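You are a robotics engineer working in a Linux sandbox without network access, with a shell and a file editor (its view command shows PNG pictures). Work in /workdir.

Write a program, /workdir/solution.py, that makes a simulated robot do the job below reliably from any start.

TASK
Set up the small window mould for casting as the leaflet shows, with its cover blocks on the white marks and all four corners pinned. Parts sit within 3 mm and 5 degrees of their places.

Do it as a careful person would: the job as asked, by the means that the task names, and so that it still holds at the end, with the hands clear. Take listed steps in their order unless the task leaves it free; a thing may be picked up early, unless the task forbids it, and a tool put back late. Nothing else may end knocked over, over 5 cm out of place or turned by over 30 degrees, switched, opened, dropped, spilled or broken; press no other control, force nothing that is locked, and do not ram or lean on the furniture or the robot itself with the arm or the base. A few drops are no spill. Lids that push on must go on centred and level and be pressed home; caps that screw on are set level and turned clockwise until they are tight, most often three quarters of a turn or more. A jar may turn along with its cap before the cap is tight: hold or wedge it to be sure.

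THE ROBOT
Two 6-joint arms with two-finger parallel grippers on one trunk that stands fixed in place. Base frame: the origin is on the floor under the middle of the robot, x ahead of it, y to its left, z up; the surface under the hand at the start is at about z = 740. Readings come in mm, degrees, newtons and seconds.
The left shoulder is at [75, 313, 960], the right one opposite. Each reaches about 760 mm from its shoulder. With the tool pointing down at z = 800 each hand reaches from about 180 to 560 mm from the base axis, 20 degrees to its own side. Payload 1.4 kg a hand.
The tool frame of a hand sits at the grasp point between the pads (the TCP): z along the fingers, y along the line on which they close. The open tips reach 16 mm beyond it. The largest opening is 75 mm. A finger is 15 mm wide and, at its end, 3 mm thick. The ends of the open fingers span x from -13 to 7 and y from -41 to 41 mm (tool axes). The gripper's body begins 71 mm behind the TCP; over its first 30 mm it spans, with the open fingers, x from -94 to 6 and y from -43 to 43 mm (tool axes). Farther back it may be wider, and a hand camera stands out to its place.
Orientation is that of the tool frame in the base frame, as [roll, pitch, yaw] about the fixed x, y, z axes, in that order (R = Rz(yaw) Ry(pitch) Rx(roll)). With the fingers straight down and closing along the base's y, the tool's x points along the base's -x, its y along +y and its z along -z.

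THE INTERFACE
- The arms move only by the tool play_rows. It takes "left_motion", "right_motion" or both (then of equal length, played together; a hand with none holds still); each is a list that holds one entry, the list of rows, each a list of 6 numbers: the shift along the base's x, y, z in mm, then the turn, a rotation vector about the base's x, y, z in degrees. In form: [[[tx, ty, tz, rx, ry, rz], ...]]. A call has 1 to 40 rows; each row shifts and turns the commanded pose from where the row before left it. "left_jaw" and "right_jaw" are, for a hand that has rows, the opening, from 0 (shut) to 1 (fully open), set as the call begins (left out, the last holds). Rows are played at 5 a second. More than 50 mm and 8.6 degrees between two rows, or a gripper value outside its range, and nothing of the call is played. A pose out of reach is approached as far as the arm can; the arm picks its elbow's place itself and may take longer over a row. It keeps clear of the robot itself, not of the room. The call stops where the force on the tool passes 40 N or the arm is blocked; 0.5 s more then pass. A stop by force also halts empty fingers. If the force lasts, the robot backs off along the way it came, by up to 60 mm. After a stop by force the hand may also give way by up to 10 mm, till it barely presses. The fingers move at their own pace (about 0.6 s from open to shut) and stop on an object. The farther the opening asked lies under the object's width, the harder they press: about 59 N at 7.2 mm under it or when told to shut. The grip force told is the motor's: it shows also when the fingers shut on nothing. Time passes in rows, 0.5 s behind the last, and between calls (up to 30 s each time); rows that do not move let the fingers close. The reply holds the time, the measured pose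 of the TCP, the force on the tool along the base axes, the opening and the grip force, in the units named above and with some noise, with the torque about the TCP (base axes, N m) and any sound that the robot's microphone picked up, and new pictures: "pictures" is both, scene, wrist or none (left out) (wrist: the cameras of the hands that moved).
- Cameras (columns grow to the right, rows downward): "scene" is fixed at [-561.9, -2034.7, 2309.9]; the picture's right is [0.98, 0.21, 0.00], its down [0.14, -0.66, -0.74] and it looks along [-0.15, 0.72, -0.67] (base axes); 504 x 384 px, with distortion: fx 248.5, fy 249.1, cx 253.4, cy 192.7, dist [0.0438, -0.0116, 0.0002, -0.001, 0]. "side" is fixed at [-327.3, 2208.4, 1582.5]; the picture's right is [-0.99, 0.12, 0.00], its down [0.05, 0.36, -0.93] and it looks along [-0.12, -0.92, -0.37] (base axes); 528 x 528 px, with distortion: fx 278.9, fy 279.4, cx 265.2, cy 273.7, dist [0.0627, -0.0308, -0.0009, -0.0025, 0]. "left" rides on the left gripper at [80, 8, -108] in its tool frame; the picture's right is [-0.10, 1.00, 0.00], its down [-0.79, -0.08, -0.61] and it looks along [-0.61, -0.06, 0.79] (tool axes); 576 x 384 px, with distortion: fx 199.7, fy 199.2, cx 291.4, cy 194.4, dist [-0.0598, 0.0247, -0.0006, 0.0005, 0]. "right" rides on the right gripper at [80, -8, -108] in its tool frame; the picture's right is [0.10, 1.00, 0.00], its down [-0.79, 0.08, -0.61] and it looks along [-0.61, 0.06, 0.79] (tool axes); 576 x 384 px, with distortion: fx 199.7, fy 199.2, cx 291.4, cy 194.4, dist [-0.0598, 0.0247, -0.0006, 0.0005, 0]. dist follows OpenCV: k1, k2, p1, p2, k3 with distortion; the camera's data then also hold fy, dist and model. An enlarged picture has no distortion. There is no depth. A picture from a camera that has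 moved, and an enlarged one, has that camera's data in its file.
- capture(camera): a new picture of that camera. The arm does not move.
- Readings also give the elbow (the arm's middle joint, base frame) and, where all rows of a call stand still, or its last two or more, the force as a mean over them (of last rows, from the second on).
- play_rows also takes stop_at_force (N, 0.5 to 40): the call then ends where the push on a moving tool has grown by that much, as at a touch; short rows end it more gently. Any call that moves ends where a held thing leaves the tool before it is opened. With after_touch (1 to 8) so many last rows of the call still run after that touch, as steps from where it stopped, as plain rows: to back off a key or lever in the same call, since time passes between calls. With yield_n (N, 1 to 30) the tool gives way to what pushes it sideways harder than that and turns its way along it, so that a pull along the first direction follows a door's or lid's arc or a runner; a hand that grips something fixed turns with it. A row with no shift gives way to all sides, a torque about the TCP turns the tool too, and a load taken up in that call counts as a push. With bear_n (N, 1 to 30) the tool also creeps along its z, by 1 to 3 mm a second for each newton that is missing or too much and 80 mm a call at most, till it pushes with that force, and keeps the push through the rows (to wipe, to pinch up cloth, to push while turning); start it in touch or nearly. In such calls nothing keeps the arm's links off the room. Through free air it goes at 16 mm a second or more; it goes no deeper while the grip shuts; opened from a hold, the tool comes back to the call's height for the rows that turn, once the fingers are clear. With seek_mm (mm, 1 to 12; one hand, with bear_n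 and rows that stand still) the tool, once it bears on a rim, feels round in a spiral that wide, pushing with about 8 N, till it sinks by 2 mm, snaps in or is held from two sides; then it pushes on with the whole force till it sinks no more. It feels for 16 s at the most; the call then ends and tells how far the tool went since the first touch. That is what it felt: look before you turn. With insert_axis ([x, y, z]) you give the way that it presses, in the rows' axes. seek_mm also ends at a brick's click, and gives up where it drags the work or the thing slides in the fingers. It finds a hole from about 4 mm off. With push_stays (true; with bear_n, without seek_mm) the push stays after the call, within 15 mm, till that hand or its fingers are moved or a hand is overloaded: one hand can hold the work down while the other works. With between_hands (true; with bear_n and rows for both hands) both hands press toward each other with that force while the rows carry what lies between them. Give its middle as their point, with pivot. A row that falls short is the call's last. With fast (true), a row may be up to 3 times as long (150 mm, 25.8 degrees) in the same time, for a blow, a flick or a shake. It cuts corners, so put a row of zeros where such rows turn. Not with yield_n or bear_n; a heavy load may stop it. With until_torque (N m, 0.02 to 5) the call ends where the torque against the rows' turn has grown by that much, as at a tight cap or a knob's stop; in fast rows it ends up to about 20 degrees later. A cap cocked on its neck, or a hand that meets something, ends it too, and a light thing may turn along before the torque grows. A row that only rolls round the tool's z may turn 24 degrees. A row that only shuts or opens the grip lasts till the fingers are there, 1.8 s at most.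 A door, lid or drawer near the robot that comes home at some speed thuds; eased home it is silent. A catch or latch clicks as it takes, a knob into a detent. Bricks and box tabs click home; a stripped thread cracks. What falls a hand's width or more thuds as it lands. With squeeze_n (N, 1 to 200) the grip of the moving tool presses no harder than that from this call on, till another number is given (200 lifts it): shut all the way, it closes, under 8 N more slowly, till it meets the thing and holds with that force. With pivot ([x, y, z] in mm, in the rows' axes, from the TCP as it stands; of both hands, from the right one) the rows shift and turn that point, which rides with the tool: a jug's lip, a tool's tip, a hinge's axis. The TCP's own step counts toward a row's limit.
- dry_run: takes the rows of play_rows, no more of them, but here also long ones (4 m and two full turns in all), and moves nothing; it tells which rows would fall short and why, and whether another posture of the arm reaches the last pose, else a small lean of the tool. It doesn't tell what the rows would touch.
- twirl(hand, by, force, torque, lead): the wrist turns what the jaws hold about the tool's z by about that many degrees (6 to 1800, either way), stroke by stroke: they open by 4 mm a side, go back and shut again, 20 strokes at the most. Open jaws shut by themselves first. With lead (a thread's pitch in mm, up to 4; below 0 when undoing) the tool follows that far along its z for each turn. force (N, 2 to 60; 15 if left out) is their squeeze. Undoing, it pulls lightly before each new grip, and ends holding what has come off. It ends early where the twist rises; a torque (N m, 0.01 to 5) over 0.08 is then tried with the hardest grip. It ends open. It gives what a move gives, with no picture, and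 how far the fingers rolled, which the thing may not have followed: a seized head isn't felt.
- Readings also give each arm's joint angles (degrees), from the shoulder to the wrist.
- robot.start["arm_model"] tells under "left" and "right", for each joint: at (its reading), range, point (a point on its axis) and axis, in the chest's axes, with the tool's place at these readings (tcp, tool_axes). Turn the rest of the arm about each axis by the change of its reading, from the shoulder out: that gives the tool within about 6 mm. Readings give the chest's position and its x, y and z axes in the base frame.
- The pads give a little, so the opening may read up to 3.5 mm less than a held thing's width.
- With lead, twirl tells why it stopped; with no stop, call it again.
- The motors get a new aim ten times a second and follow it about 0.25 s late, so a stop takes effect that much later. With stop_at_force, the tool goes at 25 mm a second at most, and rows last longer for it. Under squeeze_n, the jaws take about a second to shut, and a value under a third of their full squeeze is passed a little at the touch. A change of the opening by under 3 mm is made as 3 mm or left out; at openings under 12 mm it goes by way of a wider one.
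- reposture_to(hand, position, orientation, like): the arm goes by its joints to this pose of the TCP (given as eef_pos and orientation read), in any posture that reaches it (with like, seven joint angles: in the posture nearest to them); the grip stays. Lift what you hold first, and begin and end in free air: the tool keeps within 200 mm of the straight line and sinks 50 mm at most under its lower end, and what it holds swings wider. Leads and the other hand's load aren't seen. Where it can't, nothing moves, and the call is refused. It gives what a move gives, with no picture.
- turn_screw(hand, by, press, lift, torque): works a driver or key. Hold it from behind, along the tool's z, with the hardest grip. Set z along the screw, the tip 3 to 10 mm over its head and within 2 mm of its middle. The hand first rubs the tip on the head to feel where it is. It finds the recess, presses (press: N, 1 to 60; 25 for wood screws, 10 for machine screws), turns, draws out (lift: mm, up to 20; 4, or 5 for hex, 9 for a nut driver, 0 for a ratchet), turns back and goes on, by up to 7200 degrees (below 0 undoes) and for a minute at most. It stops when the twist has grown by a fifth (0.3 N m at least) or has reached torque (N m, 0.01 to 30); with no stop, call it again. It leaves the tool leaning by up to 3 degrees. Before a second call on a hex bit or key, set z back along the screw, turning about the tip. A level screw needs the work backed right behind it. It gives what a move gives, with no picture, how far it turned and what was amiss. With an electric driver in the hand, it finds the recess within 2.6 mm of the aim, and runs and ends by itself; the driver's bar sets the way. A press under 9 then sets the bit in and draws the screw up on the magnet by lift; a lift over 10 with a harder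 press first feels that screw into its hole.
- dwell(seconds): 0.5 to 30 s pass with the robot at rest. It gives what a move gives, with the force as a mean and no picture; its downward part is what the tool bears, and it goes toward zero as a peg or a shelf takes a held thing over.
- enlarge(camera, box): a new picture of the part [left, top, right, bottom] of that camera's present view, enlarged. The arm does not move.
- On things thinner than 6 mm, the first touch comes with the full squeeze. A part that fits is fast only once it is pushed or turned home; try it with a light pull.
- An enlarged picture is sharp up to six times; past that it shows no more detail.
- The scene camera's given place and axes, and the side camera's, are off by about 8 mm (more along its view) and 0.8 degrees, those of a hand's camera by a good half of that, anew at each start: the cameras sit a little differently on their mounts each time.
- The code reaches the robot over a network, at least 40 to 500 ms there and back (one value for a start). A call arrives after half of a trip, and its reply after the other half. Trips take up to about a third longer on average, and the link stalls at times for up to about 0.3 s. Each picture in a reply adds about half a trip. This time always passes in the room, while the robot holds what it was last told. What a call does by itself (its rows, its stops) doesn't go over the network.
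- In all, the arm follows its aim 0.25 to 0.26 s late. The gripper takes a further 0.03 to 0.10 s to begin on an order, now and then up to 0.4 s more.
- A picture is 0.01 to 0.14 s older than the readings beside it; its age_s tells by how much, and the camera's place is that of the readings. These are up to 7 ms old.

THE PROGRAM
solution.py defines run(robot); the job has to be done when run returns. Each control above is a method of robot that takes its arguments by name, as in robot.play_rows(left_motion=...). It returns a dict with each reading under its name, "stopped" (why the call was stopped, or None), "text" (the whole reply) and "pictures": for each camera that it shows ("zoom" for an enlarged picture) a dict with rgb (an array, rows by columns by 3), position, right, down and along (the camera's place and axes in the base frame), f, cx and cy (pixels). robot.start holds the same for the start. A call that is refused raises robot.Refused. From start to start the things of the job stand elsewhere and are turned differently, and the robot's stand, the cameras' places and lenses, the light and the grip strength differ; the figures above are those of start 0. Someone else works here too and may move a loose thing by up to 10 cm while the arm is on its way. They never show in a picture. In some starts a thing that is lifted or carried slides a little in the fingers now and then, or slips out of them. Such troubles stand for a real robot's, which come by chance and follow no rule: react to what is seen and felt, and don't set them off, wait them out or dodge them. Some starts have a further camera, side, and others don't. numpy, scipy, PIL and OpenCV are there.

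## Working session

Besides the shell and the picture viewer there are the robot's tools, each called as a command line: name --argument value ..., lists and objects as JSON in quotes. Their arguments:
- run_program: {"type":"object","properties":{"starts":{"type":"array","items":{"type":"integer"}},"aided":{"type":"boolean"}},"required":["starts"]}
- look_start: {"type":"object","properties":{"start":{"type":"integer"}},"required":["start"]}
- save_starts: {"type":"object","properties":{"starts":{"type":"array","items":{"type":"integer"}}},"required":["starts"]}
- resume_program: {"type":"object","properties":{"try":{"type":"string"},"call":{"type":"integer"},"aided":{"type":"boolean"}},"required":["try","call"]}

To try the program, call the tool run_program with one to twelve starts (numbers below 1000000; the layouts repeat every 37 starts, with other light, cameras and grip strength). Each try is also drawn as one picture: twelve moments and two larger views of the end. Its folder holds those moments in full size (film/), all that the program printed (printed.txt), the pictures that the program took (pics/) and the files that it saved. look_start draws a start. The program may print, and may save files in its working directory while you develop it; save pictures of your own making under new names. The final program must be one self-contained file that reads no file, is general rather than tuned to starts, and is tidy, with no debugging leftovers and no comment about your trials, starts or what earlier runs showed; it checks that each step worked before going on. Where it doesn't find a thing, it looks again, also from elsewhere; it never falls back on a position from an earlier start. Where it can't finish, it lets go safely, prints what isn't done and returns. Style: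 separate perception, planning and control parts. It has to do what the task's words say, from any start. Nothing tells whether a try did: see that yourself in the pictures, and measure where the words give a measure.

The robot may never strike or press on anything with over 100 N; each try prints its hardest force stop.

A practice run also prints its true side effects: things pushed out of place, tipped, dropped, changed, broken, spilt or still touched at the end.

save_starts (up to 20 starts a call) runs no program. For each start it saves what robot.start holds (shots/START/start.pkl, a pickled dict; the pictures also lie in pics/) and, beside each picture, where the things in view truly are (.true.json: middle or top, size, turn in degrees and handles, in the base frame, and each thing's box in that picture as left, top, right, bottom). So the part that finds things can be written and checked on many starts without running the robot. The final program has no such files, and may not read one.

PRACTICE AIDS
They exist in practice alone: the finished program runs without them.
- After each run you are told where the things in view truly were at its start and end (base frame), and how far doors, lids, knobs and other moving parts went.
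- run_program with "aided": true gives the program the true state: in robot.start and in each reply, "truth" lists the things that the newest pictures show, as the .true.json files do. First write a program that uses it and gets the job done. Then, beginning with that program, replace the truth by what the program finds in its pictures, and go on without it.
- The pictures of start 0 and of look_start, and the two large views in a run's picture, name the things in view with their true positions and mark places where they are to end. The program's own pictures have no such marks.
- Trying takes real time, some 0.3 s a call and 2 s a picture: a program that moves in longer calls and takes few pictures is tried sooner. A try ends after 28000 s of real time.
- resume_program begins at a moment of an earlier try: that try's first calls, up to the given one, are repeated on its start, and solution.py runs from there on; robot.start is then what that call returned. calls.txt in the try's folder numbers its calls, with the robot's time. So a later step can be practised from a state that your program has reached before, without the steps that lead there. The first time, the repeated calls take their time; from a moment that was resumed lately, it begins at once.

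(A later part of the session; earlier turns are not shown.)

```bash
cd /workdir && cat src/a_geometry.py src/b_shape.py src/c_parts.py
```

```text
"""Sets up the small window mould: cover blocks, rods, grille bars, core frame, walls, pins.

Parts: geometry and part models, perception, the arm's model, control, planning, the job.
Units are mm and degrees; poses are 4x4 matrices.
"""
import collections
import contextlib
import copy
import functools
import itertools

import cv2
import numpy as np
from scipy import ndimage
from scipy.linalg import block_diag
from scipy.sparse.csgraph import dijkstra
from scipy.spatial import ConvexHull
from scipy.spatial.transform import Rotation

inv = np.linalg.inv
norm = np.linalg.norm
IDENTITY = np.eye(4)


# ============================================================================ geometry

def rot(axis, deg):
    c, s = np.cos(np.radians(deg)), np.sin(np.radians(deg))
    if axis == 'x':
        return np.array([[1, 0, 0], [0, c, -s], [0, s, c]])
    if axis == 'y':
        return np.array([[c, 0, s], [0, 1, 0], [-s, 0, c]])
    return np.array([[c, -s, 0], [s, c, 0], [0, 0, 1]])


def turn_towards(direction):
    return rot('z', np.degrees(np.arctan2(direction[1], direction[0])))


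def frame(R=None, p=(0, 0, 0)):
    T = IDENTITY.copy()
    if R is not None:
        T[:3, :3] = R
    T[:3, 3] = p
    return T


def shift(x=0.0, y=0.0, z=0.0):
    return frame(p=(x, y, z))


def flat(x, y, z, yaw=0.0):
    return frame(rot('z', yaw), (x, y, z))


def rotvec(R):
    return np.degrees(Rotation.from_matrix(R).as_rotvec())


def twist(v):
    """The pose of a shift and a rotation vector."""
    return frame(cv2.Rodrigues(np.radians(np.asarray(v[3:6], float)))[0], v[:3])


def untwist(T):
    return np.concatenate([T[..., :3, 3], rotvec(T[..., :3, :3])], -1)


def step(A, B):
    """Shift and turn, along and about the base axes, that lead from pose A to pose B."""
    return np.r_[B[:3, 3] - A[:3, 3], rotvec(B[:3, :3] @ A[:3, :3].T)]


def stepped(A, v):
    return frame(twist(v)[:3, :3] @ A[:3, :3], A[:3, 3] + v[:3])


def way(start, *ends, pace=2.5):
    """Poses that lead from start through the ends in straight steps of `pace` mm at most."""
    poses = []
    for end in ends:
        v = step(start, end)
        count = int(max(norm(v[:3]), 4 * norm(v[3:])) / pace) + 1
        poses += [stepped(start, v * (i + 1) / count) for i in range(count)]
        start = end
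    return np.array(poses)


def carry(T, points):
    return np.asarray(points, float) @ T[:3, :3].T + T[:3, 3]


def yaw_of(T):
    return np.degrees(np.arctan2(T[1, 0], T[0, 0]))


def lean_of(T):
    return np.degrees(np.arccos(np.clip(T[2, 2], -1, 1)))


def wrap(deg, period=360.0):
    return (deg + period / 2) % period - period / 2


def unit(v):
    return v / np.maximum(norm(v, axis=-1, keepdims=True), 1e-9)


# ============================================================================ part models

def box(x0, x1, y0, y1, z0, z1):
    return np.array(list(itertools.product((x0, x1), (y0, y1), (z0, z1))), float)


def ring(x, y, z, radius, sides=24):
    a = np.arange(sides) * 2 * np.pi / sides
    return np.c_[x + radius * np.cos(a), y + radius * np.sin(a), np.full(sides, float(z))]


def lathe(x, y, profile):
    """An upright round body from (z, radius) pairs."""
    return np.vstack([ring(x, y, z, radius) for z, radius in profile])


def prism(profile, x0, x1):
    """A (y, z) profile drawn out along x."""
    return np.array([(x, y, z) for x in (x0, x1) for y, z in profile], float)


def ball_round(points):
    middle = (points.min(0) + points.max(0)) / 2
    return middle, norm(points - middle, axis=1).max()


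class Shape:
    """A rigid thing: convex solids, outlines drawn on them and upright bores, with points along all edges.

    A bore is (index of its solid, x, y, lower z, upper z, radius). swell is by about how many mm the real
    thing may look fatter or thinner. Of an endless shape only the edges along x are used.
    """

    def __init__(self, solids, outlines=(), bores=(), spacing=1.0, swell=0.1, endless=False):
        self.bores, self.swell, self.endless = bores, swell, endless
        outlines = list(outlines) + [ring(x, y, z, radius) for _, x, y, *ends, radius in bores for z in ends]
        self.corners = np.vstack(list(solids) + list(outlines))
        self.solids, self.planes = list(solids), []
        self.middles, self.radii = (np.array(column) for column in zip(*map(ball_round, solids)))
        self.middle, self.radius = ball_round(self.corners)
        edges, first = [], 0
        for corners in solids:
            edges += self._add_solid(corners, first)
            first += len(corners)
        for line in outlines:
            for i in range(len(line)):
                edges.append((first + i, first + (i + 1) % len(line), np.zeros(3), np.zeros(3), False))
            first += len(line)
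        self._sample(edges, spacing)

    def _add_solid(self, corners, first):
        hull = ConvexHull(corners)
        self.planes.append(hull.equations[np.unique(hull.equations.round(4), axis=0, return_index=True)[1]])
        edges = []
        for f, (triangle, neighbours) in enumerate(zip(hull.simplices, hull.neighbors)):
            for k, g in enumerate(neighbours):
                n1, n2 = hull.equations[f, :3], hull.equations[g, :3]
                if f < g and n1 @ n2 < 0.9995:
                    i, j = np.delete(triangle, k)
                    edges.append((first + i, first + j, n1, n2, n1 @ n2 > 0.93))
        return edges

    def _sample(self, edges, spacing):
        rows = []
        for i, j, n1, n2, smooth in edges:
            length = norm(self.corners[j] - self.corners[i])
            count = max(1, int(round(length / spacing)))
            rows += [(i, j, (k + 0.5) / count, length / count, smooth, *n1, *n2) for k in range(count)]
        rows = np.array(rows, float)
        a, b = self.corners[rows[:, 0].astype(int)], self.corners[rows[:, 1].astype(int)]
        points, tangents = a + rows[:, 2:3] * (b - a), unit(b - a)
        drawn = norm(rows[:, 5:8], axis=1) < 0.5
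        keep = drawn | self._is_crease(points, tangents, rows[:, 5:8], rows[:, 4] > 0)
        if self.endless:
            keep &= np.abs(tangents[:, 0]) > 0.99
        self.points, self.tangents, self.drawn = points[keep], tangents[keep], drawn[keep]
        self.length, self.smooth = rows[keep, 3], rows[keep, 4] > 0
        self.face1, self.face2 = rows[keep, 5:8], rows[keep, 8:11]
        self.outward = self.swell * unit(self.face1 + self.face2)
        self.lot = np.arange(keep.sum()) * 0.6180339887 % 1
        size = np.ptp(self.corners, axis=0)
        self.lengthwise = (np.abs(self.tangents[:, 0]) > 0.99) & (size[0] > 4 * size[1:].max())

    def _is_crease(self, points, tangents, normals, smooth):
        """False where an edge of one solid lies buried, or flush with the face of another."""
        across = np.cross(tangents, normals)
        filled = sum(self.contains(points + 0.15 * (np.cos(a) * normals + np.sin(a) * across)).astype(int)
                     for a in (np.arange(24) + 0.5) * np.pi / 12)
        return np.where(smooth, filled <= 12, (filled != 12) & (filled < 23))

    def contains(self, points, margin=0.0):
        return self.distance(points) < margin

    def distance(self, points):
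        """About how far the points lie outside."""
        return np.min([(points @ planes[:, :3].T + planes[:, 3]).max(1) for planes in self.planes], axis=0)

    def hides(self, eye, points, margin=-0.05):
        """Which points this shape, grown by the margin, hides from the eye (all in its frame)."""
        rays, to_middles = points - eye, self.middles - eye
        squares, dots = (rays ** 2).sum(1), rays @ to_middles.T
        along = np.minimum(np.maximum(dots / squares[:, None], 0), 1)
        passes = (to_middles ** 2).sum(1) + along * (along * squares[:, None] - 2 * dots) < (self.radii + 2 * max(margin, 0)) ** 2
        hidden = np.zeros(len(points), bool)
        for solid in np.flatnonzero(passes.any(0)):
            planes, near = self.planes[solid], passes[:, solid] & ~hidden
            for _, x, y, *ends, bore in (b for b in self.bores if b[0] == solid):
                cuts = [eye[:2] + rays[:, :2] * (z - eye[2]) / np.minimum(rays[:, 2:], -1e-6) for z in ends]
                near &= np.maximum(*(norm(cut - (x, y), axis=1) for cut in cuts)) > bore - margin
            slope = planes[:, :3] @ rays[near].T + 1e-9
            cut = (margin - planes[:, :3] @ eye - planes[:, 3])[:, None] / slope
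            enter, leave = np.where(slope < 0, cut, 0).max(0), np.where(slope > 0, cut, 1).min(0)
            hidden[near] = np.maximum(enter, 0) < np.minimum(leave, 1 - 0.3 / np.sqrt(squares[near]))
        return hidden


def mirrored(solids, axes='xy'):
    flips = itertools.product(*[(1, -1) if axis in axes else (1,) for axis in 'xyz'])
    return [solid * flip for flip in flips for solid in solids]


def turns(axis, count):
    return [frame(rot(axis, 360 * i / count)) for i in range(count)]


Grasp = collections.namedtuple('Grasp', 'tool width rough cost')
Grasp.__doc__ = """The tool's pose in a thing's frame and the thing's width there. A rough grasp may turn the thing in the jaws."""
JAW_PLAY = 9.0
LEVEL = np.eye(3)


def pinches(point, across, down, width, depths, cost=0.0, leans=range(-54, 55, 6), rough=False):
    """Grasps that close along `across` on a point, which lies `depth` from the TCP towards the fingertips.

    A shallower hold costs more.
    """
    upright = np.c_[np.cross(across, down), across, down]
    return [Grasp(frame(upright @ rot('y', lean), point) @ shift(0.5, 0, -depth), width, rough, cost + depth / 10)
            for lean, depth in itertools.product(leans, depths)]


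class Kind:
    """What is known beforehand about one kind of thing.

    rests are its poses on a level surface at z = 0, the usual one first; after a fall it may be in one of `lies`.
    stored is its pose in its holder. painted is the part of its shape that has its colour and on which it rests.
    handles are further grasps, by which it can be dragged, used as a rake or taken up after a fall.
    goals are its places in the mould; from `entry` above them it first meets the mould, and `press` N seat it.
    colour is (hue, hue's half width, least and most saturation) against the bench's wood, see Shot.tint.
    """

    def __init__(self, name, shape, hull=None, kg=0.0, centre=(0, 0, 0), symmetries=(IDENTITY,), rests=(LEVEL,), falls=(),
                 stored=(), grasps=(), handles=(), goals=(), entry=0.0, press=0.0, squeeze=200, colour=None, painted=None):
        self.name, self.shape, self.kg, self.centre, self.colour = name, shape, kg, np.array(centre, float), colour
        self.boxes = np.array([(solid.min(0), solid.max(0)) for solid in hull or shape.solids])
        self.symmetries, self.stored, self.painted = np.array(symmetries), list(stored), painted or shape
        self.lies = [frame(R, (0, 0, -(self.painted.corners @ R[2]).min())) for R in (*rests, *falls)]
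        self.rests = self.lies[:len(rests)]
        self.middle = (self.painted.corners.min(0) + self.painted.corners.max(0)) / 2
        self.grasps, self.goals, self.entry, self.press, self.squeeze = list(grasps), list(goals), entry, press, squeeze
        self.handles = list(handles)
        self.radius = norm(shape.corners - self.centre, axis=1).max()
        self.small = self.radius < 50
        self.axes = np.eye(3) if len(symmetries) < 24 else np.eye(3)[[np.ptp(shape.corners, axis=0).argmax()]]
        self.outline = shape.points[np.unique((shape.points / max(self.radius / 12, 4)).round(), axis=0, return_index=True)[1]]


class Thing:
    """A thing in the room; `goal` is the place in the mould that it is in, `bound_for` one that it is on its way to."""

    def __init__(self, kind, pose):
        self.kind, self.pose, self.goal, self.bound_for = kind, pose, None, None

    @property
    def centre(self):
        return carry(self.pose, self.kind.centre)

    @property
    def features(self):
        """Groups of points that tell best where the thing is: all of a small one, else its two ends."""
        points = self.kind.outline
        ends = [points] if self.kind.small else [points[side * points[:, 0] > points[:, 0].max() - 32] for side in (1, -1)]
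        return [carry(self.pose, group) for group in ends]

    def misfit(self, pose):
        """By how many mm and degrees the thing is off a pose."""
        kind = self.kind
        cosines = ((kind.axes @ (pose @ kind.symmetries)[:, :3, :3].transpose(0, 2, 1)) * (kind.axes @ self.pose[:3, :3].T)).sum(2)
        off = carry(inv(pose), self.centre) - kind.centre
        return norm(off * (1, 0.5 if kind.shape.endless else 1, 0.6)), np.degrees(np.arccos(np.clip(cosines.min(1).max(), -1, 1)))


def mould_kind():
    """The pallet with its core. Its frame, on the plate's top with x away from the robot, is the world frame."""
    plate, ends = box(-149.8, 149.8, -184.8, 184.8, -4.6, 0), mirrored([box(-72.5, 72.5, 107.1, 110, 0, 31.9)], 'y')
    notches = (-66, -22, 22, 66)
    lefts = [[(-110, 19.3), (-110, 31.9)]] + [[(y + 6.5, 19.3), (y + 6.5, 28.9), (y + 8.5, 31.9)] for y in notches]
    rights = [[(y - 6.5, 19.3), (y - 6.5, 28.9), (y - 8.5, 31.9)] for y in notches] + [[(110, 19.3), (110, 31.9)]]
    sides = [box(69.5, 72.5, -110, 110, 0, 19.3)] + [prism(a + b, 69.5, 72.5) for a, b in zip(lefts, rights)]
    post = np.vstack([box(59, 69, 96.5, 106.5, 0, 36), box(59, 65, 96.5, 102.5, 44, 44)[::2]])
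    studs = mirrored([post, lathe(127.5, 110, [(0, 3.5), (11, 3.5), (16, 1.4)])])
    marks = [(x, y, 0.1) + np.array([(1, 1, 0), (1, -1, 0), (-1, -1, 0), (-1, 1, 0)]) * (16.1, 13.1, 0) for x, y in MARKS]
    return Kind('mould', Shape([plate] + ends + mirrored(sides, 'x') + studs, marks, spacing=1.5),
                hull=[plate] + ends + mirrored([box(69.5, 72.5, -110, 110, 0, 31.9)], 'x') + studs)


def round_bar(length, radius):
    return Shape([lathe(0, 0, [(-length / 2, radius), (length / 2, radius)])[:, [2, 0, 1]]], swell=0.3, endless=True)


X, Y, Z = np.eye(3)
TABLE, PLATE = -5.0, np.array([150, 185])
MARKS = np.array([(92.5, 100), (92.5, -100), (-92.5, -100), (-92.5, 100)])
MOULD = mould_kind()
TOPPLED = [rot('x', roll) for roll in (90, 60, 30, -45, -90)]

BLOCK = Kind(
    'cover block', Shape(mirrored([prism([(14, 0), (0, 0), (13, 17), (7, 17), (0, 8.9)], -10, 10)], 'y')),
    hull=[box(-10, 10, -14, 14, 0, 17)], kg=0.02, centre=(0, 0, 8), symmetries=turns('z', 2),
    rests=[LEVEL, rot('y', 90), rot('x', -93.4), rot('x', 180)],
    grasps=[grasp for z in (8, 11) for y, across, width in ((0, X, 20), (8, X, 20), (-8, X, 20), (0, Y, 27))
            for grasp in pinches((0, y, z), across, -Z, width, (11.5, 13.5), abs(y) / 10)]
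    + [grasp for y in (12, -12) for grasp in pinches((0, y, 12.5), X, -Z, 20, (13.5,), 1.6)]
    + [grasp for across, width in ((X, 20), (Y, 27))
       for grasp in pinches((0, 0, 8.5), across, Z, width, (12.5,), 0.5, range(-120, 121, 6))],
    goals=[flat(x, y, 0, 90) for x, y in MARKS], squeeze=20, colour=(139, 28, 0.035, 0.2))
ROD = Kind(
    'ribbed rod', round_bar(270, 2.8), kg=0.06, symmetries=[a @ b for a in turns('z', 2) for b in turns('x', 24)],
    stored=[shift(z=19)], grasps=pinches((0, 0, 0), Y, -Z, 6, (9, 12, 13)) + pinches((0, 0, 0), Y, -Z, 6, (14,), 1),
    handles=[grasp for x in (45, 100) for grasp in pinches((x, 0, 0), Y, -Z, 6, (9,), x / 200, range(-48, 49, 8))],
    goals=[flat(x, 0, 13.5, 90) for x in (92.5, -92.5)], entry=6.5, colour=(-25, 16, 0.08, 0.5))
BAR = Kind(
    'grille bar', round_bar(200, 6), kg=0.178, symmetries=ROD.symmetries,
    stored=[shift(z=22)], grasps=pinches((0, 0, 0), Y, -Z, 12, (8, 12, 14)),
    goals=[flat(0, y, 25.4) for y in (66, 22, -22, -66)], entry=12.5, colour=(130, 22, 0.055, 0.3))
FRAME = Kind(
    'core frame', Shape(mirrored([box(-110, 110, 69.5, 72.5, 0, 18)], 'y') + mirrored([box(107, 110, -72.5, 72.5, 0, 18)], 'x')
                        + [box(-7.5, 7.5, -72.5, 72.5, 2.5, 18)]),
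    kg=0.43, centre=(0, 0, 10.5), symmetries=turns('z', 2),
    grasps=[grasp for y in (0, 22, -22, 44, -44) for grasp in pinches((0, y, 14.5), X, -Z, 15, (5, 9, 12), abs(y) / 20)]
    + [grasp for x in (-22, 22) for grasp in pinches((x, 71, 11), Y, -Z, 3, (7,), 3, rough=True)],
    handles=[grasp for sign in (1, -1) for y in (0, 26, -26, 52, -52, 58, -58, 62, -62)
             for grasp in pinches((108.5, y, 11.5), sign * X, -Z, 3, (8, 12), leans=range(-52, 53, 2 if abs(y) > 55 else 4))]
    + [grasp for sign in (1, -1) for x in (-85, -35, 35, 85) for grasp in pinches((x, 71, 11), sign * Y, -Z, 3, (8,))],
    goals=[flat(0, 0, 31.9, 90)], entry=12.5, press=2, colour=(-86, 15, 0.11, 9))
BY_THE_FOOT = [grasp for across in (Z, -Z) for grasp in pinches((0, 16, 1.5), across, -Y, 3, (7, 11), 1, rough=True)]
ASTRIDE = [grasp for sign in (1, -1) for x in (0, 45, -45)
           for y, across, down, width in ((13, rot('x', 26) @ Z, rot('x', 26) @ -Y, 58), (1.5, Z, Y, 52))
           for grasp in pinches((x, y, 26), sign * across, down, width, (2, 8), 2 + abs(x) / 25, range(-48, 49, 12), rough=True)]
LONG_WALL = Kind(
    'long wall', Shape([box(-176, 176, 0, 3, 0, 50), box(-176, 176, 0, 25, 0, 3)] + mirrored([box(151.3, 176, 0, 27, 47, 50)], 'x'),
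                       bores=[(1, 110, 15, 0, 3, 4.4), (1, -110, 15, 0, 3, 4.4), (2, 164, 15, 47, 50, 4.7), (3, -164, 15, 47, 50, 4.7)]),
    kg=0.6, centre=(0, 5.7, 19), falls=TOPPLED, handles=ASTRIDE,
    grasps=[grasp for across in (Y, -Y) for grasp in pinches((0, 1.5, 41), across, -Z, 3, (2, 8, 12))] + BY_THE_FOOT,
    goals=[flat(112.5, 0, 0, -90), flat(-112.5, 0, 0, 90)], entry=16, press=2, colour=(125, 15, 0.16, 9))
SHORT_WALL = Kind(
    'short wall', Shape([box(-139.5, 139.5, 0, 26, 50, 53), box(-112, 112, 0, 3, 0, 50), box(-111, 111, 0, 26, 0, 3)],
                        bores=[(0, 127.5, 14, 50, 53, 4.6), (0, -127.5, 14, 50, 53, 4.6)]),
    kg=0.5, centre=(0, 7.8, 28), falls=TOPPLED, handles=ASTRIDE,
    grasps=[grasp for across in (Y, -Y) for grasp in pinches((0, 13, 51.5), across, -Z, 26, (2, 6, 10))] + BY_THE_FOOT,
    goals=[flat(0, 150, 0, 0), flat(0, -150, 0, 180)], entry=50, press=2, colour=(-161, 18, 0.08, 9))
PIN_HEAD = lathe(0, 0, [(29.5, 8.85), (45.7, 8.85)])
PIN_LEANS = np.outer((1, -1), (8, 24, 36, 40, 44, 48, 52, 56, 62, 70, 80, 90, 100, 110, 118, 124, 130, 135, 140)).ravel()
PIN = Kind(
    'corner pin', Shape([PIN_HEAD, lathe(0, 0, [(0, 1.45), (8, 4), (29.5, 4)])], swell=0.3),
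    kg=0.03, centre=(0, 0, 33), symmetries=turns('z', 24),
    rests=[rot('y', 90), rot('y', 180)], falls=[LEVEL], stored=[shift(z=4.5)],
    grasps=[grasp for depth, cost in ((10.5, 0), (12.5, 0.6), (14.5, 3)) for grasp in pinches((0, 0, 39.5), Y, -Z, 18, (depth,), cost, PIN_LEANS)]
    + [grasp for across in (Z, -Z) for grasp in pinches((0, 0, 22.85), across, X, 46, (11,), 3, rough=True)]
    + pinches((0, 0, 14), Y, Z, 8, (10.5, 12.5), 2.5, range(-120, 121, 10), rough=True),
    goals=[flat(x, y, 23.5) for x in (127.5, -127.5) for y in (164, -164)], entry=29.5, press=7, squeeze=40,
    colour=(0, 11, 0.16, 9), painted=Shape([PIN_HEAD]))
WALLS = (LONG_WALL, SHORT_WALL)
STEPS = (BLOCK, ROD, BAR, FRAME, *WALLS, PIN)

RACK = Kind('bar rest', Shape(mirrored([box(62, 78, -110, 110, 0, 16)], 'x')),
            hull=mirrored([box(62, 78, -110, 110, 0, 23)], 'x') + [box(-62, 62, -84, 84, 0, 6)],
            centre=(0, 0, 8), symmetries=turns('z', 2), colour=(-56, 15, 0.06, 0.45))
PIN_BLOCK = Kind('pin block', Shape([box(-42, 42, -42, 42, 0, 34)]), centre=(0, 0, 17), symmetries=turns('z', 4),
                 colour=(-60, 18, 0.06, 0.5))
TRUNK = Kind('trunk', Shape([box(-160, 160, -435, 435, 797, 858)], spacing=3),
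             hull=[box(-160, 160, -435, 435, 797, 858), box(-70, 20, -50, 50, 858, 1500)]
             + mirrored([box(22, 98, 262, 338, 858, 915), box(10, 110, 250, 350, 915, 1000)], 'y'))
BACKDROP = Kind('sample window and leaflet', Shape([box(335, 700, -620, -280, TABLE, 46), box(388, 700, -130, 160, TABLE, 270)], spacing=50))
LEAFLET_SIDE = Kind('side of the leaflet stand', Shape([box(388, 700, -50, 50, TABLE, 270)], spacing=50),
                    hull=[box(388, 700, -130, 130, TABLE, 270)])
```

```bash
cd /workdir && cat src/g_chart.py src/h_room.py
```

```text
# ============================================================================ perception: finding things on the bench

BENCH = np.array([(x, y, TABLE) for x in range(-200, 461, 30) for y in range(-630, 631, 30)
                  if x <= 400 or 240 <= y <= 510 or -270 <= y <= -210], float)
OFF_MOULD = (np.abs(BENCH[:, 0]) > 160) | (np.abs(BENCH[:, 1]) > 195)
MOULD_FEATURES = np.array([(x, y, 0.0) for x in (-110, 0, 110) for y in (-130, 0, 130)])


def view_worth(cameras, points, screens):
    """How well each camera shows each point: 1 if near, from above and clear of the hand.

    screens are (shape, pose, margin) of what else may be in the way.
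    """
    rays = points - cameras[:, None, :3, 3]
    local, distance = rays @ cameras[:, :3, :3], norm(rays, axis=2)
    x, y = np.moveaxis(local[..., :2] / np.maximum(local[..., 2:], 1), 2, 0)
    shown = (np.abs(x) < 1.35) & (y > -0.92) & (y < np.minimum(-0.18 + 1.1 * np.abs(x), 0.33))
    for shape, pose, margin in screens:
        local = carry(inv(pose), points)
        for row, eye in zip(shown, carry(inv(pose), cameras[:, :3, 3])):
            row[row] = ~shape.hides(eye, local[row], margin)
    return shown * np.clip((560 - distance) / 200, 0, 1) * np.clip((-rays[..., 2] / distance - 0.45) / 0.3, 0, 1)


def wood_tones(shot, things):
    """The tones of the bench's top in this shot, where it is not overexposed; None if the shot shows little of it."""
    cells = BENCH[OFF_MOULD][shot.shows(BENCH[OFF_MOULD], things)]
    if len(cells) < 60:
        return None
    u, v = shot.views[0].project(carry(inv(shot.camera), cells)).round().astype(int).T
    peaks = shot.views[0].rgb[v, u].max(1)
    return np.median(shot.tones[v, u].astype(np.float32)[peaks <= max(np.percentile(peaks, 25), 250)], axis=0)


def look_up(grid, low, cell, places):
    cells = np.clip((places - low) / cell, 0, np.array(grid.shape) - 1).astype(int)
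    return grid[cells[..., 0], cells[..., 1]]


class Chart:
    """Part of the bench from above, as several shots show it. Rows run along x, columns along y."""

    CELL, COARSE = 2.5, 8

    def __init__(self, shots, things, low=(-240, -660), high=(520, 660)):
        self.shots, self.things, self.trunk, self.low, self.layers = shots, list(things), things[0], np.array(low, float), {}
        self.size = np.ceil((np.array(high) - low) / self.CELL / self.COARSE).astype(int)

    def bareness(self):
        """A function that tells which (x, y) places show the bench's bare wood."""
        return functools.partial(look_up, self.layer(None, TABLE) > 0.3, self.low, self.CELL)

    def unobscured(self, eye, colour, z):
        """1 at the cells of this height that no known thing hides from the eye, nor backs with its own colour."""
        clear = np.ones(self.size * self.COARSE, np.float32)
        for thing in (thing for thing in self.things if thing.kind.colour):
            for solid in (carry(thing.pose, solid) for solid in thing.kind.painted.solids):
                if thing.kind.colour is not colour:
                    solid = np.c_[solid[:, :2], np.maximum(solid[:, 2], z)] if solid[:, 2].max() > z + 4 else solid[:0]
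                if len(solid) and solid[:, 2].max() < eye[2] - 40:
                    shadow = eye[:2] + (solid - eye)[:, :2] * (z - eye[2]) / (solid - eye)[:, 2:]
                    cv2.fillConvexPoly(clear, cv2.convexHull(((shadow - self.low) / self.CELL)[:, ::-1].astype(np.int32)), 0)
        return clear

    def layer(self, colour, z):
        """At each cell of this height, the share of the views in which it has the colour."""
        if (colour, z) not in self.layers:
            grid = self.low + (np.indices(self.size).reshape(2, -1).T + 0.5) * self.CELL * self.COARSE
            points, size = np.c_[grid, np.full(len(grid), z)], tuple(self.size[::-1] * self.COARSE)
            total, weights = 0.0, 0.002
            for shot in self.shots:
                rays, view = points - shot.camera[:3, 3], shot.views[0]
                local, distance = rays @ shot.camera[:3, :3], norm(rays, axis=1)
                weight = np.clip((650 - distance) / 300, 0, 1) ** 2 * np.clip(-3 * rays[:, 2] / distance - 1, 0, 1)
                weight *= local[:, 2] > 0.42 * distance
                back = inv(self.trunk.pose)
                weight *= ~self.trunk.kind.shape.hides(carry(back, shot.camera[:3, 3]), carry(back, points), 12)
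                if weight.any():
                    pixels = cv2.resize(view.project(local).reshape(*self.size, 2).astype(np.float32), size)
                    seen = cv2.remap(np.dstack([shot.tint(colour), shot.unmasked]), pixels, None, cv2.INTER_LINEAR)
                    weight = cv2.resize(weight.reshape(self.size).astype(np.float32), size) * seen[..., 1] ** 2
                    weight *= self.unobscured(shot.camera[:3, 3], colour, z)
                    total, weights = total + weight * seen[..., 0], weights + weight
            self.layers[colour, z] = (total / weights + np.zeros(size[::-1])).astype(np.float32)
        return self.layers[colour, z]

    def guesses(self, kind, rest, count):
        """The likeliest (score, pose) of a thing that rests so, from its colour inside its footprint and not around."""
        corners = carry(rest, kind.painted.corners)
        low, high = corners.min(0), corners.max(0)
        levels = [(low[2] + high[2]) / 2] if high[2] - low[2] < 21 else [low[2] + 1.5, high[2] - 1.5]
        pool = 1 if kind.small or len(levels) == 1 else 2
        middle, reach = (low + high) / 2 * (1, 1, 0), int((norm(high[:2] - low[:2]) / 2 + 15) / self.CELL / pool)
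        flat_grid = (np.indices((2 * reach + 1,) * 2).reshape(2, -1).T - reach) * self.CELL * pool + middle[:2]
        stencils = []
        for z in levels:
            distance = kind.painted.distance(carry(inv(rest), np.c_[flat_grid, np.full(len(flat_grid), z)]))
            inside, around = distance < 1.2 * pool - 0.4, (distance > 4) & (distance < 10)
            stencil = (inside / inside.sum() - 0.7 * around / around.sum()).reshape(2 * reach + 1, -1)
            layer = cv2.resize(self.layer(kind.colour, round(z, 1)), None, fx=1 / pool, fy=1 / pool, interpolation=cv2.INTER_AREA)
            stencils.append((layer, stencil.astype(np.float32)))
        period = 360 if len(kind.symmetries) == 1 else 180
        yaws = np.linspace(0, period, max(int(period * reach / 100), 1) if kind.painted is kind.shape else 1, endpoint=False)
        best, best_yaw = np.zeros_like(stencils[0][0]), np.zeros_like(stencils[0][0])
        for yaw in yaws:
            turn = cv2.getRotationMatrix2D((reach, reach), yaw, 1)
            score = np.mean([cv2.filter2D(layer, -1, cv2.warpAffine(stencil, turn, stencil.shape), borderType=cv2.BORDER_CONSTANT)
                             for layer, stencil in stencils], axis=0)
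            best_yaw[score > best], best = yaw, np.maximum(best, score)
        labels, number = ndimage.label((best == ndimage.maximum_filter(best, 7)) & (best > 0.15), np.ones((3, 3)))
        peaks = np.rint(ndimage.center_of_mass(best, labels, np.arange(number) + 1)).astype(int)
        peaks = sorted(peaks, key=lambda cell: -best[tuple(cell)])[:count]
        return [(best[tuple(cell)], flat(*self.low + (cell + 0.5) * self.CELL * pool, 0, best_yaw[tuple(cell)]) @ shift(*-middle) @ rest)
                for cell in peaks]


def leaflet_sides(is_bare, things, width=420, widest=(330, -260)):
    """The poses of both sides of the leaflet's stand, which lies between bare wood and the small things beside it.

    Its pale foot may pass for wood, so each of its sides is also reckoned from the other one.
    """
    edges, beside = [], [t.centre[1] for t in things if t.kind.small and t.centre[0] > 375]
    for end in widest:
        places = np.stack(np.meshgrid(np.arange(410, 490, 5), np.linspace(np.sign(end) * 90, end, 49)), -1)
        edges.append(places[np.argmax(np.cumsum(0.75 - is_bare(places).mean(1))), 0, 1])
    left = min(max(edges[0], edges[1] + width), widest[0], *(y - 70 for y in beside if y > 0))
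    right = max(min(edges[1], edges[0] - width), widest[1], *(y + 70 for y in beside if y < 0))
    return shift(y=left - 110), shift(y=right + 110)


def distances_between(thing, other):
    """How far the points along each thing's edges are from the other thing; negative if inside."""
    if norm(thing.centre - other.centre) > thing.kind.radius + other.kind.radius + 30:
        return np.array([30.0])
    return np.concatenate([b.kind.shape.distance(carry(inv(b.pose) @ a.pose, a.kind.outline)) for a, b in ((thing, other), (other, thing))])


def is_possible(thing, things, strict=True):
    """Whether the thing can be where it seems to be, beside the things that are known."""
    x, y, _ = thing.centre
    if not (-215 < x < 505 and abs(y) < 655):
        return False
    if is_standing_pin(thing):
        holders = [(t.centre, 45) for t in things if t.kind is PIN_BLOCK] + [(goal[:3, 3], 7) for goal in PIN.goals]
        if not any(norm((place - thing.centre)[:2]) < reach for place, reach in holders):
            return False
        things = [other for other in things if other.kind is PIN]
    for other in (other for other in things if other.kind is not TRUNK):
        apart = distances_between(thing, other)
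        if other.kind is thing.kind and (norm(other.centre - thing.centre) < 9 or np.mean(apart < 2) > 0.35):
            return False
        if apart.min() < (-1.2 if strict and other.kind in (*WALLS, ROD) else -3.5):
            return False
    return True


def ground_map(things):
    """A function that tells the height of the highest known surface at (x, y) places."""
    low, cell, heights = np.array([-260, -700]), 2.0, np.full((400, 700), TABLE, np.float32)
    solids = [carry(t.pose, solid) for t in things if t.kind not in (TRUNK, BACKDROP, LEAFLET_SIDE) for solid in t.kind.shape.solids]
    for solid in sorted(solids, key=lambda solid: solid[:, 2].max()):
        outline = cv2.convexHull(((solid[:, :2] - low) / cell)[:, ::-1].astype(np.int32))
        cv2.fillConvexPoly(heights, outline, float(solid[:, 2].max()))
    return functools.partial(look_up, heights, low, cell)


def come_to_rest(thing, ground, leeway, slopes=(0,)):
    """Lays the thing on what is under it, at one of the slopes. Tells whether that was within `leeway` of its height."""
    points, centre = carry(thing.pose, thing.kind.painted.points[::3]), thing.centre
    heights, arms = ground(points[:, :2]), (points - centre)[:, :2]
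    near = heights < points[:, 2].min() + leeway + np.max(slopes) * norm(arms, axis=1)
    tilts = np.array(list(itertools.product(slopes, slopes)))
    rises = (np.where(near, heights, TABLE) - points[:, 2] - tilts @ arms.T).max(1)
    best = np.argmin(rises + 10 * norm(tilts, axis=1))
    about_y, about_x = np.degrees(np.arctan(tilts[best])) * (-1, 1)
    thing.pose = nudged(thing.pose, centre, (0, 0, rises[best], about_x, about_y, 0))
    return abs(rises[best]) < leeway


def bed_down(thing, cov, ground):
    """Corrects the pose of a small thing, whose covariance is cov, if it seems to lie flat on what is under it."""
    kind, centre = thing.kind, thing.centre
    ups = (np.array(kind.lies)[:, None] @ kind.symmetries)[..., 2, :3].reshape(-1, 3) @ thing.pose[:3, :3].T
    tilt = np.degrees(np.cross(ups[np.argmax(ups[:, 2])], Z))
    level = Thing(kind, nudged(thing.pose, centre, np.r_[0, 0, 0, tilt]))
    if norm(tilt) < 13 and come_to_rest(level, ground, 7):
        thing.pose = shift(*cov[:2, 2] / cov[2, 2] * (level.centre - centre)[2]) @ level.pose


def best_shots(shots, thing, things, count=3):
    points = carry(thing.pose, thing.kind.outline[::3])
    worth = [shot.shows(points, things, thing).mean() / max(norm(thing.centre - shot.camera[:3, 3]), 200) ** 2
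             if shot.shows(points).any() else 0 for shot in shots]
    return [shots[i] for i in np.argsort(worth)[::-1][:count] if worth[i] > 0.25 * max(worth)]


def laid_out(chart, kind, things):
    """Guessed (score, thing) of a kind, lying tidily on the bench or in its holder."""
    ground, guesses = ground_map(things), []
    holder_known = any(t.kind is (PIN_BLOCK if kind is PIN else RACK) for t in things)
    for rest in kind.stored if kind.shape.endless else kind.rests[:1] + kind.stored:
        for score, pose in chart.guesses(kind, shift(z=TABLE) @ rest, 40):
            held_up = rest is kind.rests[0] or not holder_known or come_to_rest(Thing(kind, pose), ground, 6)
            if held_up and (np.abs(carry(pose, kind.centre)[:2]) > PLATE).any():
                guesses.append((score, Thing(kind, pose)))
    return guesses


def strewn(chart, kind, things):
    """Guessed (score, thing) of a kind, lying anyhow and on anything."""
    ground, guesses = ground_map(things), []
    slopes = (0,) if kind.small else np.linspace(-0.3, 0.3, 31)
    for rest in kind.lies[:1] if kind.small else kind.lies:
        alike = []
        for level in TABLE + np.arange(0, 61 if kind.small or kind.shape.endless else 41, 10):
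            for score, pose in chart.guesses(kind, shift(z=level) @ rest, 12):
                thing = Thing(kind, pose)
                if come_to_rest(thing, ground, 8, slopes):
                    alike.append((score, thing))
        for score, thing in sorted(alike, key=lambda guess: -guess[0]):
            if not any(np.less(thing.misfit(other.pose), (9, 180 if kind.small else 8)).all() for _, other in guesses):
                guesses.append((score, thing))
    return guesses


def loose_spread(thing):
    """The covariance of a pose that has been guessed for a thing lying anyhow."""
    return spread_of((2.5, 2.5, 2.5, 4, 4, 10) if thing.kind.small else (5, 5, 3, 6, 2, 1.5), rot('z', yaw_of(thing.pose)))


def toppled_poses(wall, ray, ground):
    """The poses in which a wall could have come to rest, with its centre on or beside the same line of sight."""
    kind, yaw, poses = wall.kind, yaw_of(wall.pose), [wall.pose]
    for aside, turn, roll in itertools.product((0, 16, -16), (0, 180), range(-105, 106, 15)):
        seen = wall.centre + rot('z', yaw) @ Y * aside
        trial = Thing(kind, flat(*seen, yaw + turn) @ frame(rot('x', roll)) @ shift(*-kind.centre))
        for _ in range(2):
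            come_to_rest(trial, ground, 60, np.linspace(-0.14, 0.14, 15))
            trial.pose = shift(*(seen + ray * (trial.centre - seen)[2] / ray[2] - trial.centre)) @ trial.pose
        if not any(np.less(trial.misfit(pose), (4, 5)).all() for pose in poses):
            poses.append(trial.pose)
    return poses


def fit_toppled(shots, wall, things, ground):
    """Lays a fallen wall on the edges in the shots: first across its length, then along it. Tells whether it fits."""
    ray, cov, tried = np.mean([unit(wall.centre - shot.camera[:3, 3]) for shot in shots], axis=0), loose_spread(wall), []
    for start in toppled_poses(wall, ray, ground):
        fit = fit_thing(shots, Thing(wall.kind, start), [t for t in things if t is not wall], cov, True)
        tried.append((fit.support, nudged(start, carry(start, wall.kind.centre), fit.x)))
    best = [pose for _, pose in sorted(tried, key=lambda entry: -entry[0])[:5]]
    guess, starts = wall.pose, [pose @ shift(slide) for pose in best for slide in (0, -11, 11, -22, 22, -35, 35)]
    fit, _ = best_fit(shots, wall, things, cov, starts)
    if fit.support < 0.6 or fit.score < 15:
        wall.pose = guess
    return wall.pose is not guess


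def find_things(chart, kind, things, count, fallen=False, phantoms=()):
    """Up to `count` further things of a kind: guessed from the chart, confirmed by their edges.

    Guesses count less near phantoms, things that turned out not to be there.
    """
    guesses = [(score - 0.3 * sum(t.kind is kind and norm(t.centre - thing.centre) < 0.15 * kind.radius + 10 for t in phantoms), thing)
               for score, thing in (strewn if fallen else laid_out)(chart, kind, things) if score > 0.25]
    fixtures, found, sure = [t for t in things if t.kind in (MOULD, BACKDROP, LEAFLET_SIDE, PIN_BLOCK, kind)], [], []
    least = (0.9 if kind.small else 0.7) - 0.1 * fallen
    possible = ((score, thing) for score, thing in sorted(guesses, key=lambda guess: -guess[0])
                if any(is_possible(Thing(kind, pose), fixtures + sure, not fallen) for pose in rival_poses(thing)[::3]))
    for score, thing in itertools.islice(possible, count + 4 + 2 * fallen):
        shots = best_shots(chart.shots, thing, things)
        if shots and (not fallen or len(sure) < count - 2):
            cov = loose_spread(thing) if fallen else spread_of((2.5, 2.5, 0, 0, 0, 10) if kind.small else (5, 5, 0, 0, 0, 1))
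            fit, _ = best_fit(shots, thing, things, cov, tumbled_poses(thing) if fallen else rival_poses(thing))
            if fit.count > 25 and fit.support > 0.35:
                found.append((fit.support + 0.5 * score, thing))
                sure += [thing] * int(found[-1][0] > least + 0.35 and fit.support > 0.75 * fallen)
                thing.dev = (fit.support, score)
    accepted = []
    for merit, thing in sorted(found, key=lambda entry: -entry[0]):
        if merit > least and is_possible(thing, things + accepted, not fallen):
            accepted.append(thing)
    return accepted[:count]

# ============================================================================ planning: free space and routes

@functools.lru_cache(64)
def hand_balls(opening):
    """Spheres (x, y, z, radius) that fill the hand, in the tool's frame."""
    rows = ((13.5, 1.7, -5.5), (10.5, 2, -8), (6.5, 2.4, -10.5), (2, 2.8, -15), (-3, 3.2, -19), (-9, 4, -23), (-17, 5.3, -32),
            (-27, 8, -40), (-41, 11.5, -56), (-57, 14, -78))
    finger = [(x, r, z, r) for z, r, far in rows for x in np.linspace(far, 6.5 - r, 4 if z > 5 else 5)]
    finger += [(x, y, 15.5, 0) for x in (6, -6.5) for y in (0, 2.5)] + [(-84, y, -52, 10) for y in (5, 18)]
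    finger = np.array(finger) + (0, opening / 2, 0, 0)
    body = [(x, y, -86, 19) for x in (-79, -56, -32, -9) for y in (-34, -11, 11, 34)]
    body += [(x, y, z, 9) for x in (-90, 2) for y in (-43, 43) for z in (-75, -97)]
    body += [(-44, 0, -125, 36), (-44, 0, -166, 45), (60, 0, -126, 14), (25, 0, -126, 14)]
    body += [(89, y, -124, 17) for y in (-16, 0, 16)]
    return np.vstack([finger, finger * (1, -1, 1, 1), body])


def held_balls(kind, grip):
    return np.c_[carry(grip, kind.outline), np.zeros(len(kind.outline))]


def arm_boxes(model, q, opening):
    """An arm's upper arm, forearm and hand as (pose, boxes)."""
    links, half = link_frames(q), opening / 2
    hand = [[(-115, -75, -230), (127, 75, -58)], [(-95, -27 - half, -58), (10, 27 + half, -22)], [(-38, -11 - half, -22), (10, 11 + half, 18)]]
    return [(model.stand @ sided(model.side, links[1]), np.array([[(-55, -55, 0), (55, 55, 264)]])),
            (model.stand @ sided(model.side, links[2]), np.array([[(-115, -60, -60), (60, 60, 315)]])),
            (model.tool(q), np.array(hand))]


class Room:
    """Obstacles, as posed boxes over a level floor."""

    ROOMY = 34.0

    def __init__(self, posed_boxes, floor=TABLE):
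        self.floor, self.boxes = floor, []
        for pose, boxes in posed_boxes:
            for low, high in boxes:
                corners = carry(pose, box(*np.c_[low, high].ravel()))
                self.boxes.append((inv(pose @ shift(*(low + high) / 2)), (high - low) / 2, corners.min(0), corners.max(0)))

    def gaps(self, poses, balls, cap=ROOMY, floor=True):
        """For each pose, how far the spheres that ride on it stay from all obstacles, up to cap."""
        centres = (poses[:, :3, :3] @ balls[:, :3].T + poses[:, :3, 3:]).transpose(1, 0, 2).reshape(3, -1).astype(np.float32)
        radii = np.tile(balls[:, 3], len(poses)).astype(np.float32)
        gap = np.minimum(centres[2] - radii - (self.floor if floor else -np.inf), cap)
        lows, highs = centres - (radii + cap), centres + (radii + cap)
        least, most = lows.min(1), highs.max(1)
        for back, half, low, high in self.boxes:
            if (least < high).all() and (most > low).all():
                near = np.flatnonzero((lows[2] < high[2]) & (highs[0] > low[0]) & (lows[0] < high[0])
                                      & (highs[1] > low[1]) & (lows[1] < high[1]))
                outside = np.abs(carry(back, centres[:, near].T)) - half
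                distance = norm(np.maximum(outside, 0), axis=1) + np.minimum(outside.max(1, initial=-99), 0)
                gap[near] = np.minimum(gap[near], distance - radii[near])
        return gap.reshape(len(poses), -1).min(1)


BODY = Room([(np.eye(4), TRUNK.boxes)])


def body_gaps(side, qs, balls, cap=Room.ROOMY):
    """How far the hand is from where its controller, which goes by the readings, halts it before the trunk."""
    poses, gaps = forward(side, qs), np.full(len(qs), float(cap))
    near = poses[:, 0, 3] < 350
    if near.any():
        gaps[near] = BODY.gaps(poses[near], balls, cap + 8) - 8
    return gaps


def moved(poses, by):
    poses = np.array(poses)
    poses[..., :3, 3] += by
    return poses


def stride(poses, qs):
    """The size of the steps between neighbouring poses: mm, with turns counted in."""
    chord = norm(np.diff(poses[:, :3, :3], axis=0), axis=(1, 2)) / np.sqrt(8)
    return np.max([norm(np.diff(poses[:, :3, 3], axis=0), axis=1), 10 * np.degrees(np.arcsin(np.minimum(chord, 1))),
                   5 * np.abs(np.diff(qs, axis=0)).max(1)], axis=0)


def plan_route(hand, room, balls, goal, rng, least=4.0):
    """Joint readings from where the hand is to the goal readings, with the gap at each, or None.

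    A lazily checked roadmap of poses around both ends and between them; on later tries also with the hand upright
    or tilted as it is at the ends.
    Narrow stretches cost more, and so do, as the search goes on, the legs that are still unchecked.
    """
    ends = np.array([hand.q, goal])
    A, B = hand.tools(ends)

    def gaps_at(qs):
        return np.minimum(room.gaps(hand.tools(qs), balls), body_gaps(hand.side, qs, balls))

    least = min(least, gaps_at(ends).min() - 0.7)
    for spread in (1.0, 2.5, 3.0):
        vias = [moved(T, heading * length) for T in (A, B) for length in (35, 75, 130)
                for heading in (Z, X, -T[:3, 2], unit(X + Z), unit(X + Y + Z), unit(X - Y + Z))]
        vias += [moved(T, rng.normal(size=3) * (25, 25, 10)) for T in (A, B) for _ in range(int(8 * (spread - 1)))]
        for share in rng.uniform(size=int(16 * spread ** 2)):
            via = moved(stepped(A, step(A, B) * share), rng.normal(size=3) * (45, 45, 0) * spread)
            vias.append(moved(via, (0, 0, max(rng.uniform(90, 130 + 70 * spread) - via[2, 3], 0))))
        for share, upright in itertools.product(rng.uniform(size=int(20 * (spread - 1))), (True, False)):
            via = hand.tools(ends[0] + share * (goal - ends[0]))
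            inward = (hand.model.shoulder_place - via[:3, 3]) * rng.uniform(0, 0.4)
            up = via[:3, :3] @ (-Z if upright else unit(A[2, :3] + share * (B[2, :3] - A[2, :3])))
            via = stepped(via, np.r_[inward[:2], 0, np.degrees(np.cross(up, Z))])
            vias.append(moved(via, Z * (rng.uniform(70, 190) - carry(via, balls[:, :3])[:, 2].min())))
        nodes = hand.joints(np.array(vias))
        nodes = nodes[hand.model.slack(nodes) > 2]
        nodes = np.vstack([ends, nodes[gaps_at(nodes) > least] if len(nodes) else nodes])
        places = hand.tools(nodes)[:, :3, 3]
        lengths = 15 + np.maximum(norm(places[:, None] - places, axis=2), 5 * np.abs(nodes[:, None] - nodes).max(2))
        costs, checked = np.full(lengths.shape, np.nan), {}
        for count in range(250):
            guess = np.where(np.isnan(costs), lengths * (1 + count / 10 + (count / 50) ** 3), costs)
            total, before = dijkstra(np.where(np.isfinite(guess), guess, 0), indices=1, return_predecessors=True)
            if not np.isfinite(total[0]):
                break
            chain = [0]
            while chain[-1] != 1:
                chain.append(before[chain[-1]])
            legs = list(zip(chain, chain[1:]))
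            fresh = [leg for leg in legs if leg not in checked]
            if not fresh:
                return tuple(np.concatenate([checked[leg][k] for leg in legs]) for k in (0, 1))
            i, j = fresh[-(count % 2)]
            qs = np.linspace(nodes[i], nodes[j], int(lengths[i, j] / 7) + 2)
            gaps = gaps_at(qs)
            checked[i, j], checked[j, i] = (qs, gaps), (qs[::-1], gaps[::-1])
            tight = np.mean(10 * (1 - gaps / Room.ROOMY) ** 2 + 70 * np.exp(-np.maximum(gaps, 0) / 5))
            costs[i, j] = costs[j, i] = lengths[i, j] * (1 + tight) if gaps.min() > least else np.inf
    return None


# ============================================================================ planning: where to look from

DOWN = np.diag([-1.0, 1.0, -1.0])


def tool_turn(yaw, lean, roll=0.0):
    """Fingers down, leaning forward by `lean` and sideways by `roll`, heading `yaw`."""
    return rot('z', yaw) @ rot('y', -lean) @ rot('x', roll) @ DOWN


def viewpoints(hand, room, targets, distances, rng, count=600, least=20.0):
    """Random, reachable and free tool poses whose camera has one of the targets in front of the fingers."""
    shoulder, poses = hand.model.shoulder_place, []
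    for target in targets[rng.integers(len(targets), size=count)]:
        heading = np.degrees(np.arctan2(*(target - shoulder)[1::-1]))
        R = tool_turn(heading + rng.uniform(-80, 80), rng.uniform(-35, 45), rng.normal() * 14)
        gaze = unit(np.array([rng.normal() * 0.25, rng.uniform(-0.6, -0.25), 1]))
        poses.append(frame(R, target - R @ carry(hand.model.seat, gaze * rng.uniform(*distances))))
    poses = np.array(poses)
    qs = hand.joints(poses)
    poses = poses[(slack(qs) > 7) & (qs[:, 2] > 42)]
    if len(poses):
        poses = poses[room.gaps(poses, hand_balls(40), cap=least + 1) > least]
    return poses[body_gaps(hand.side, hand.joints(poses), hand_balls(40), 9) > 8] if len(poses) else poses
```

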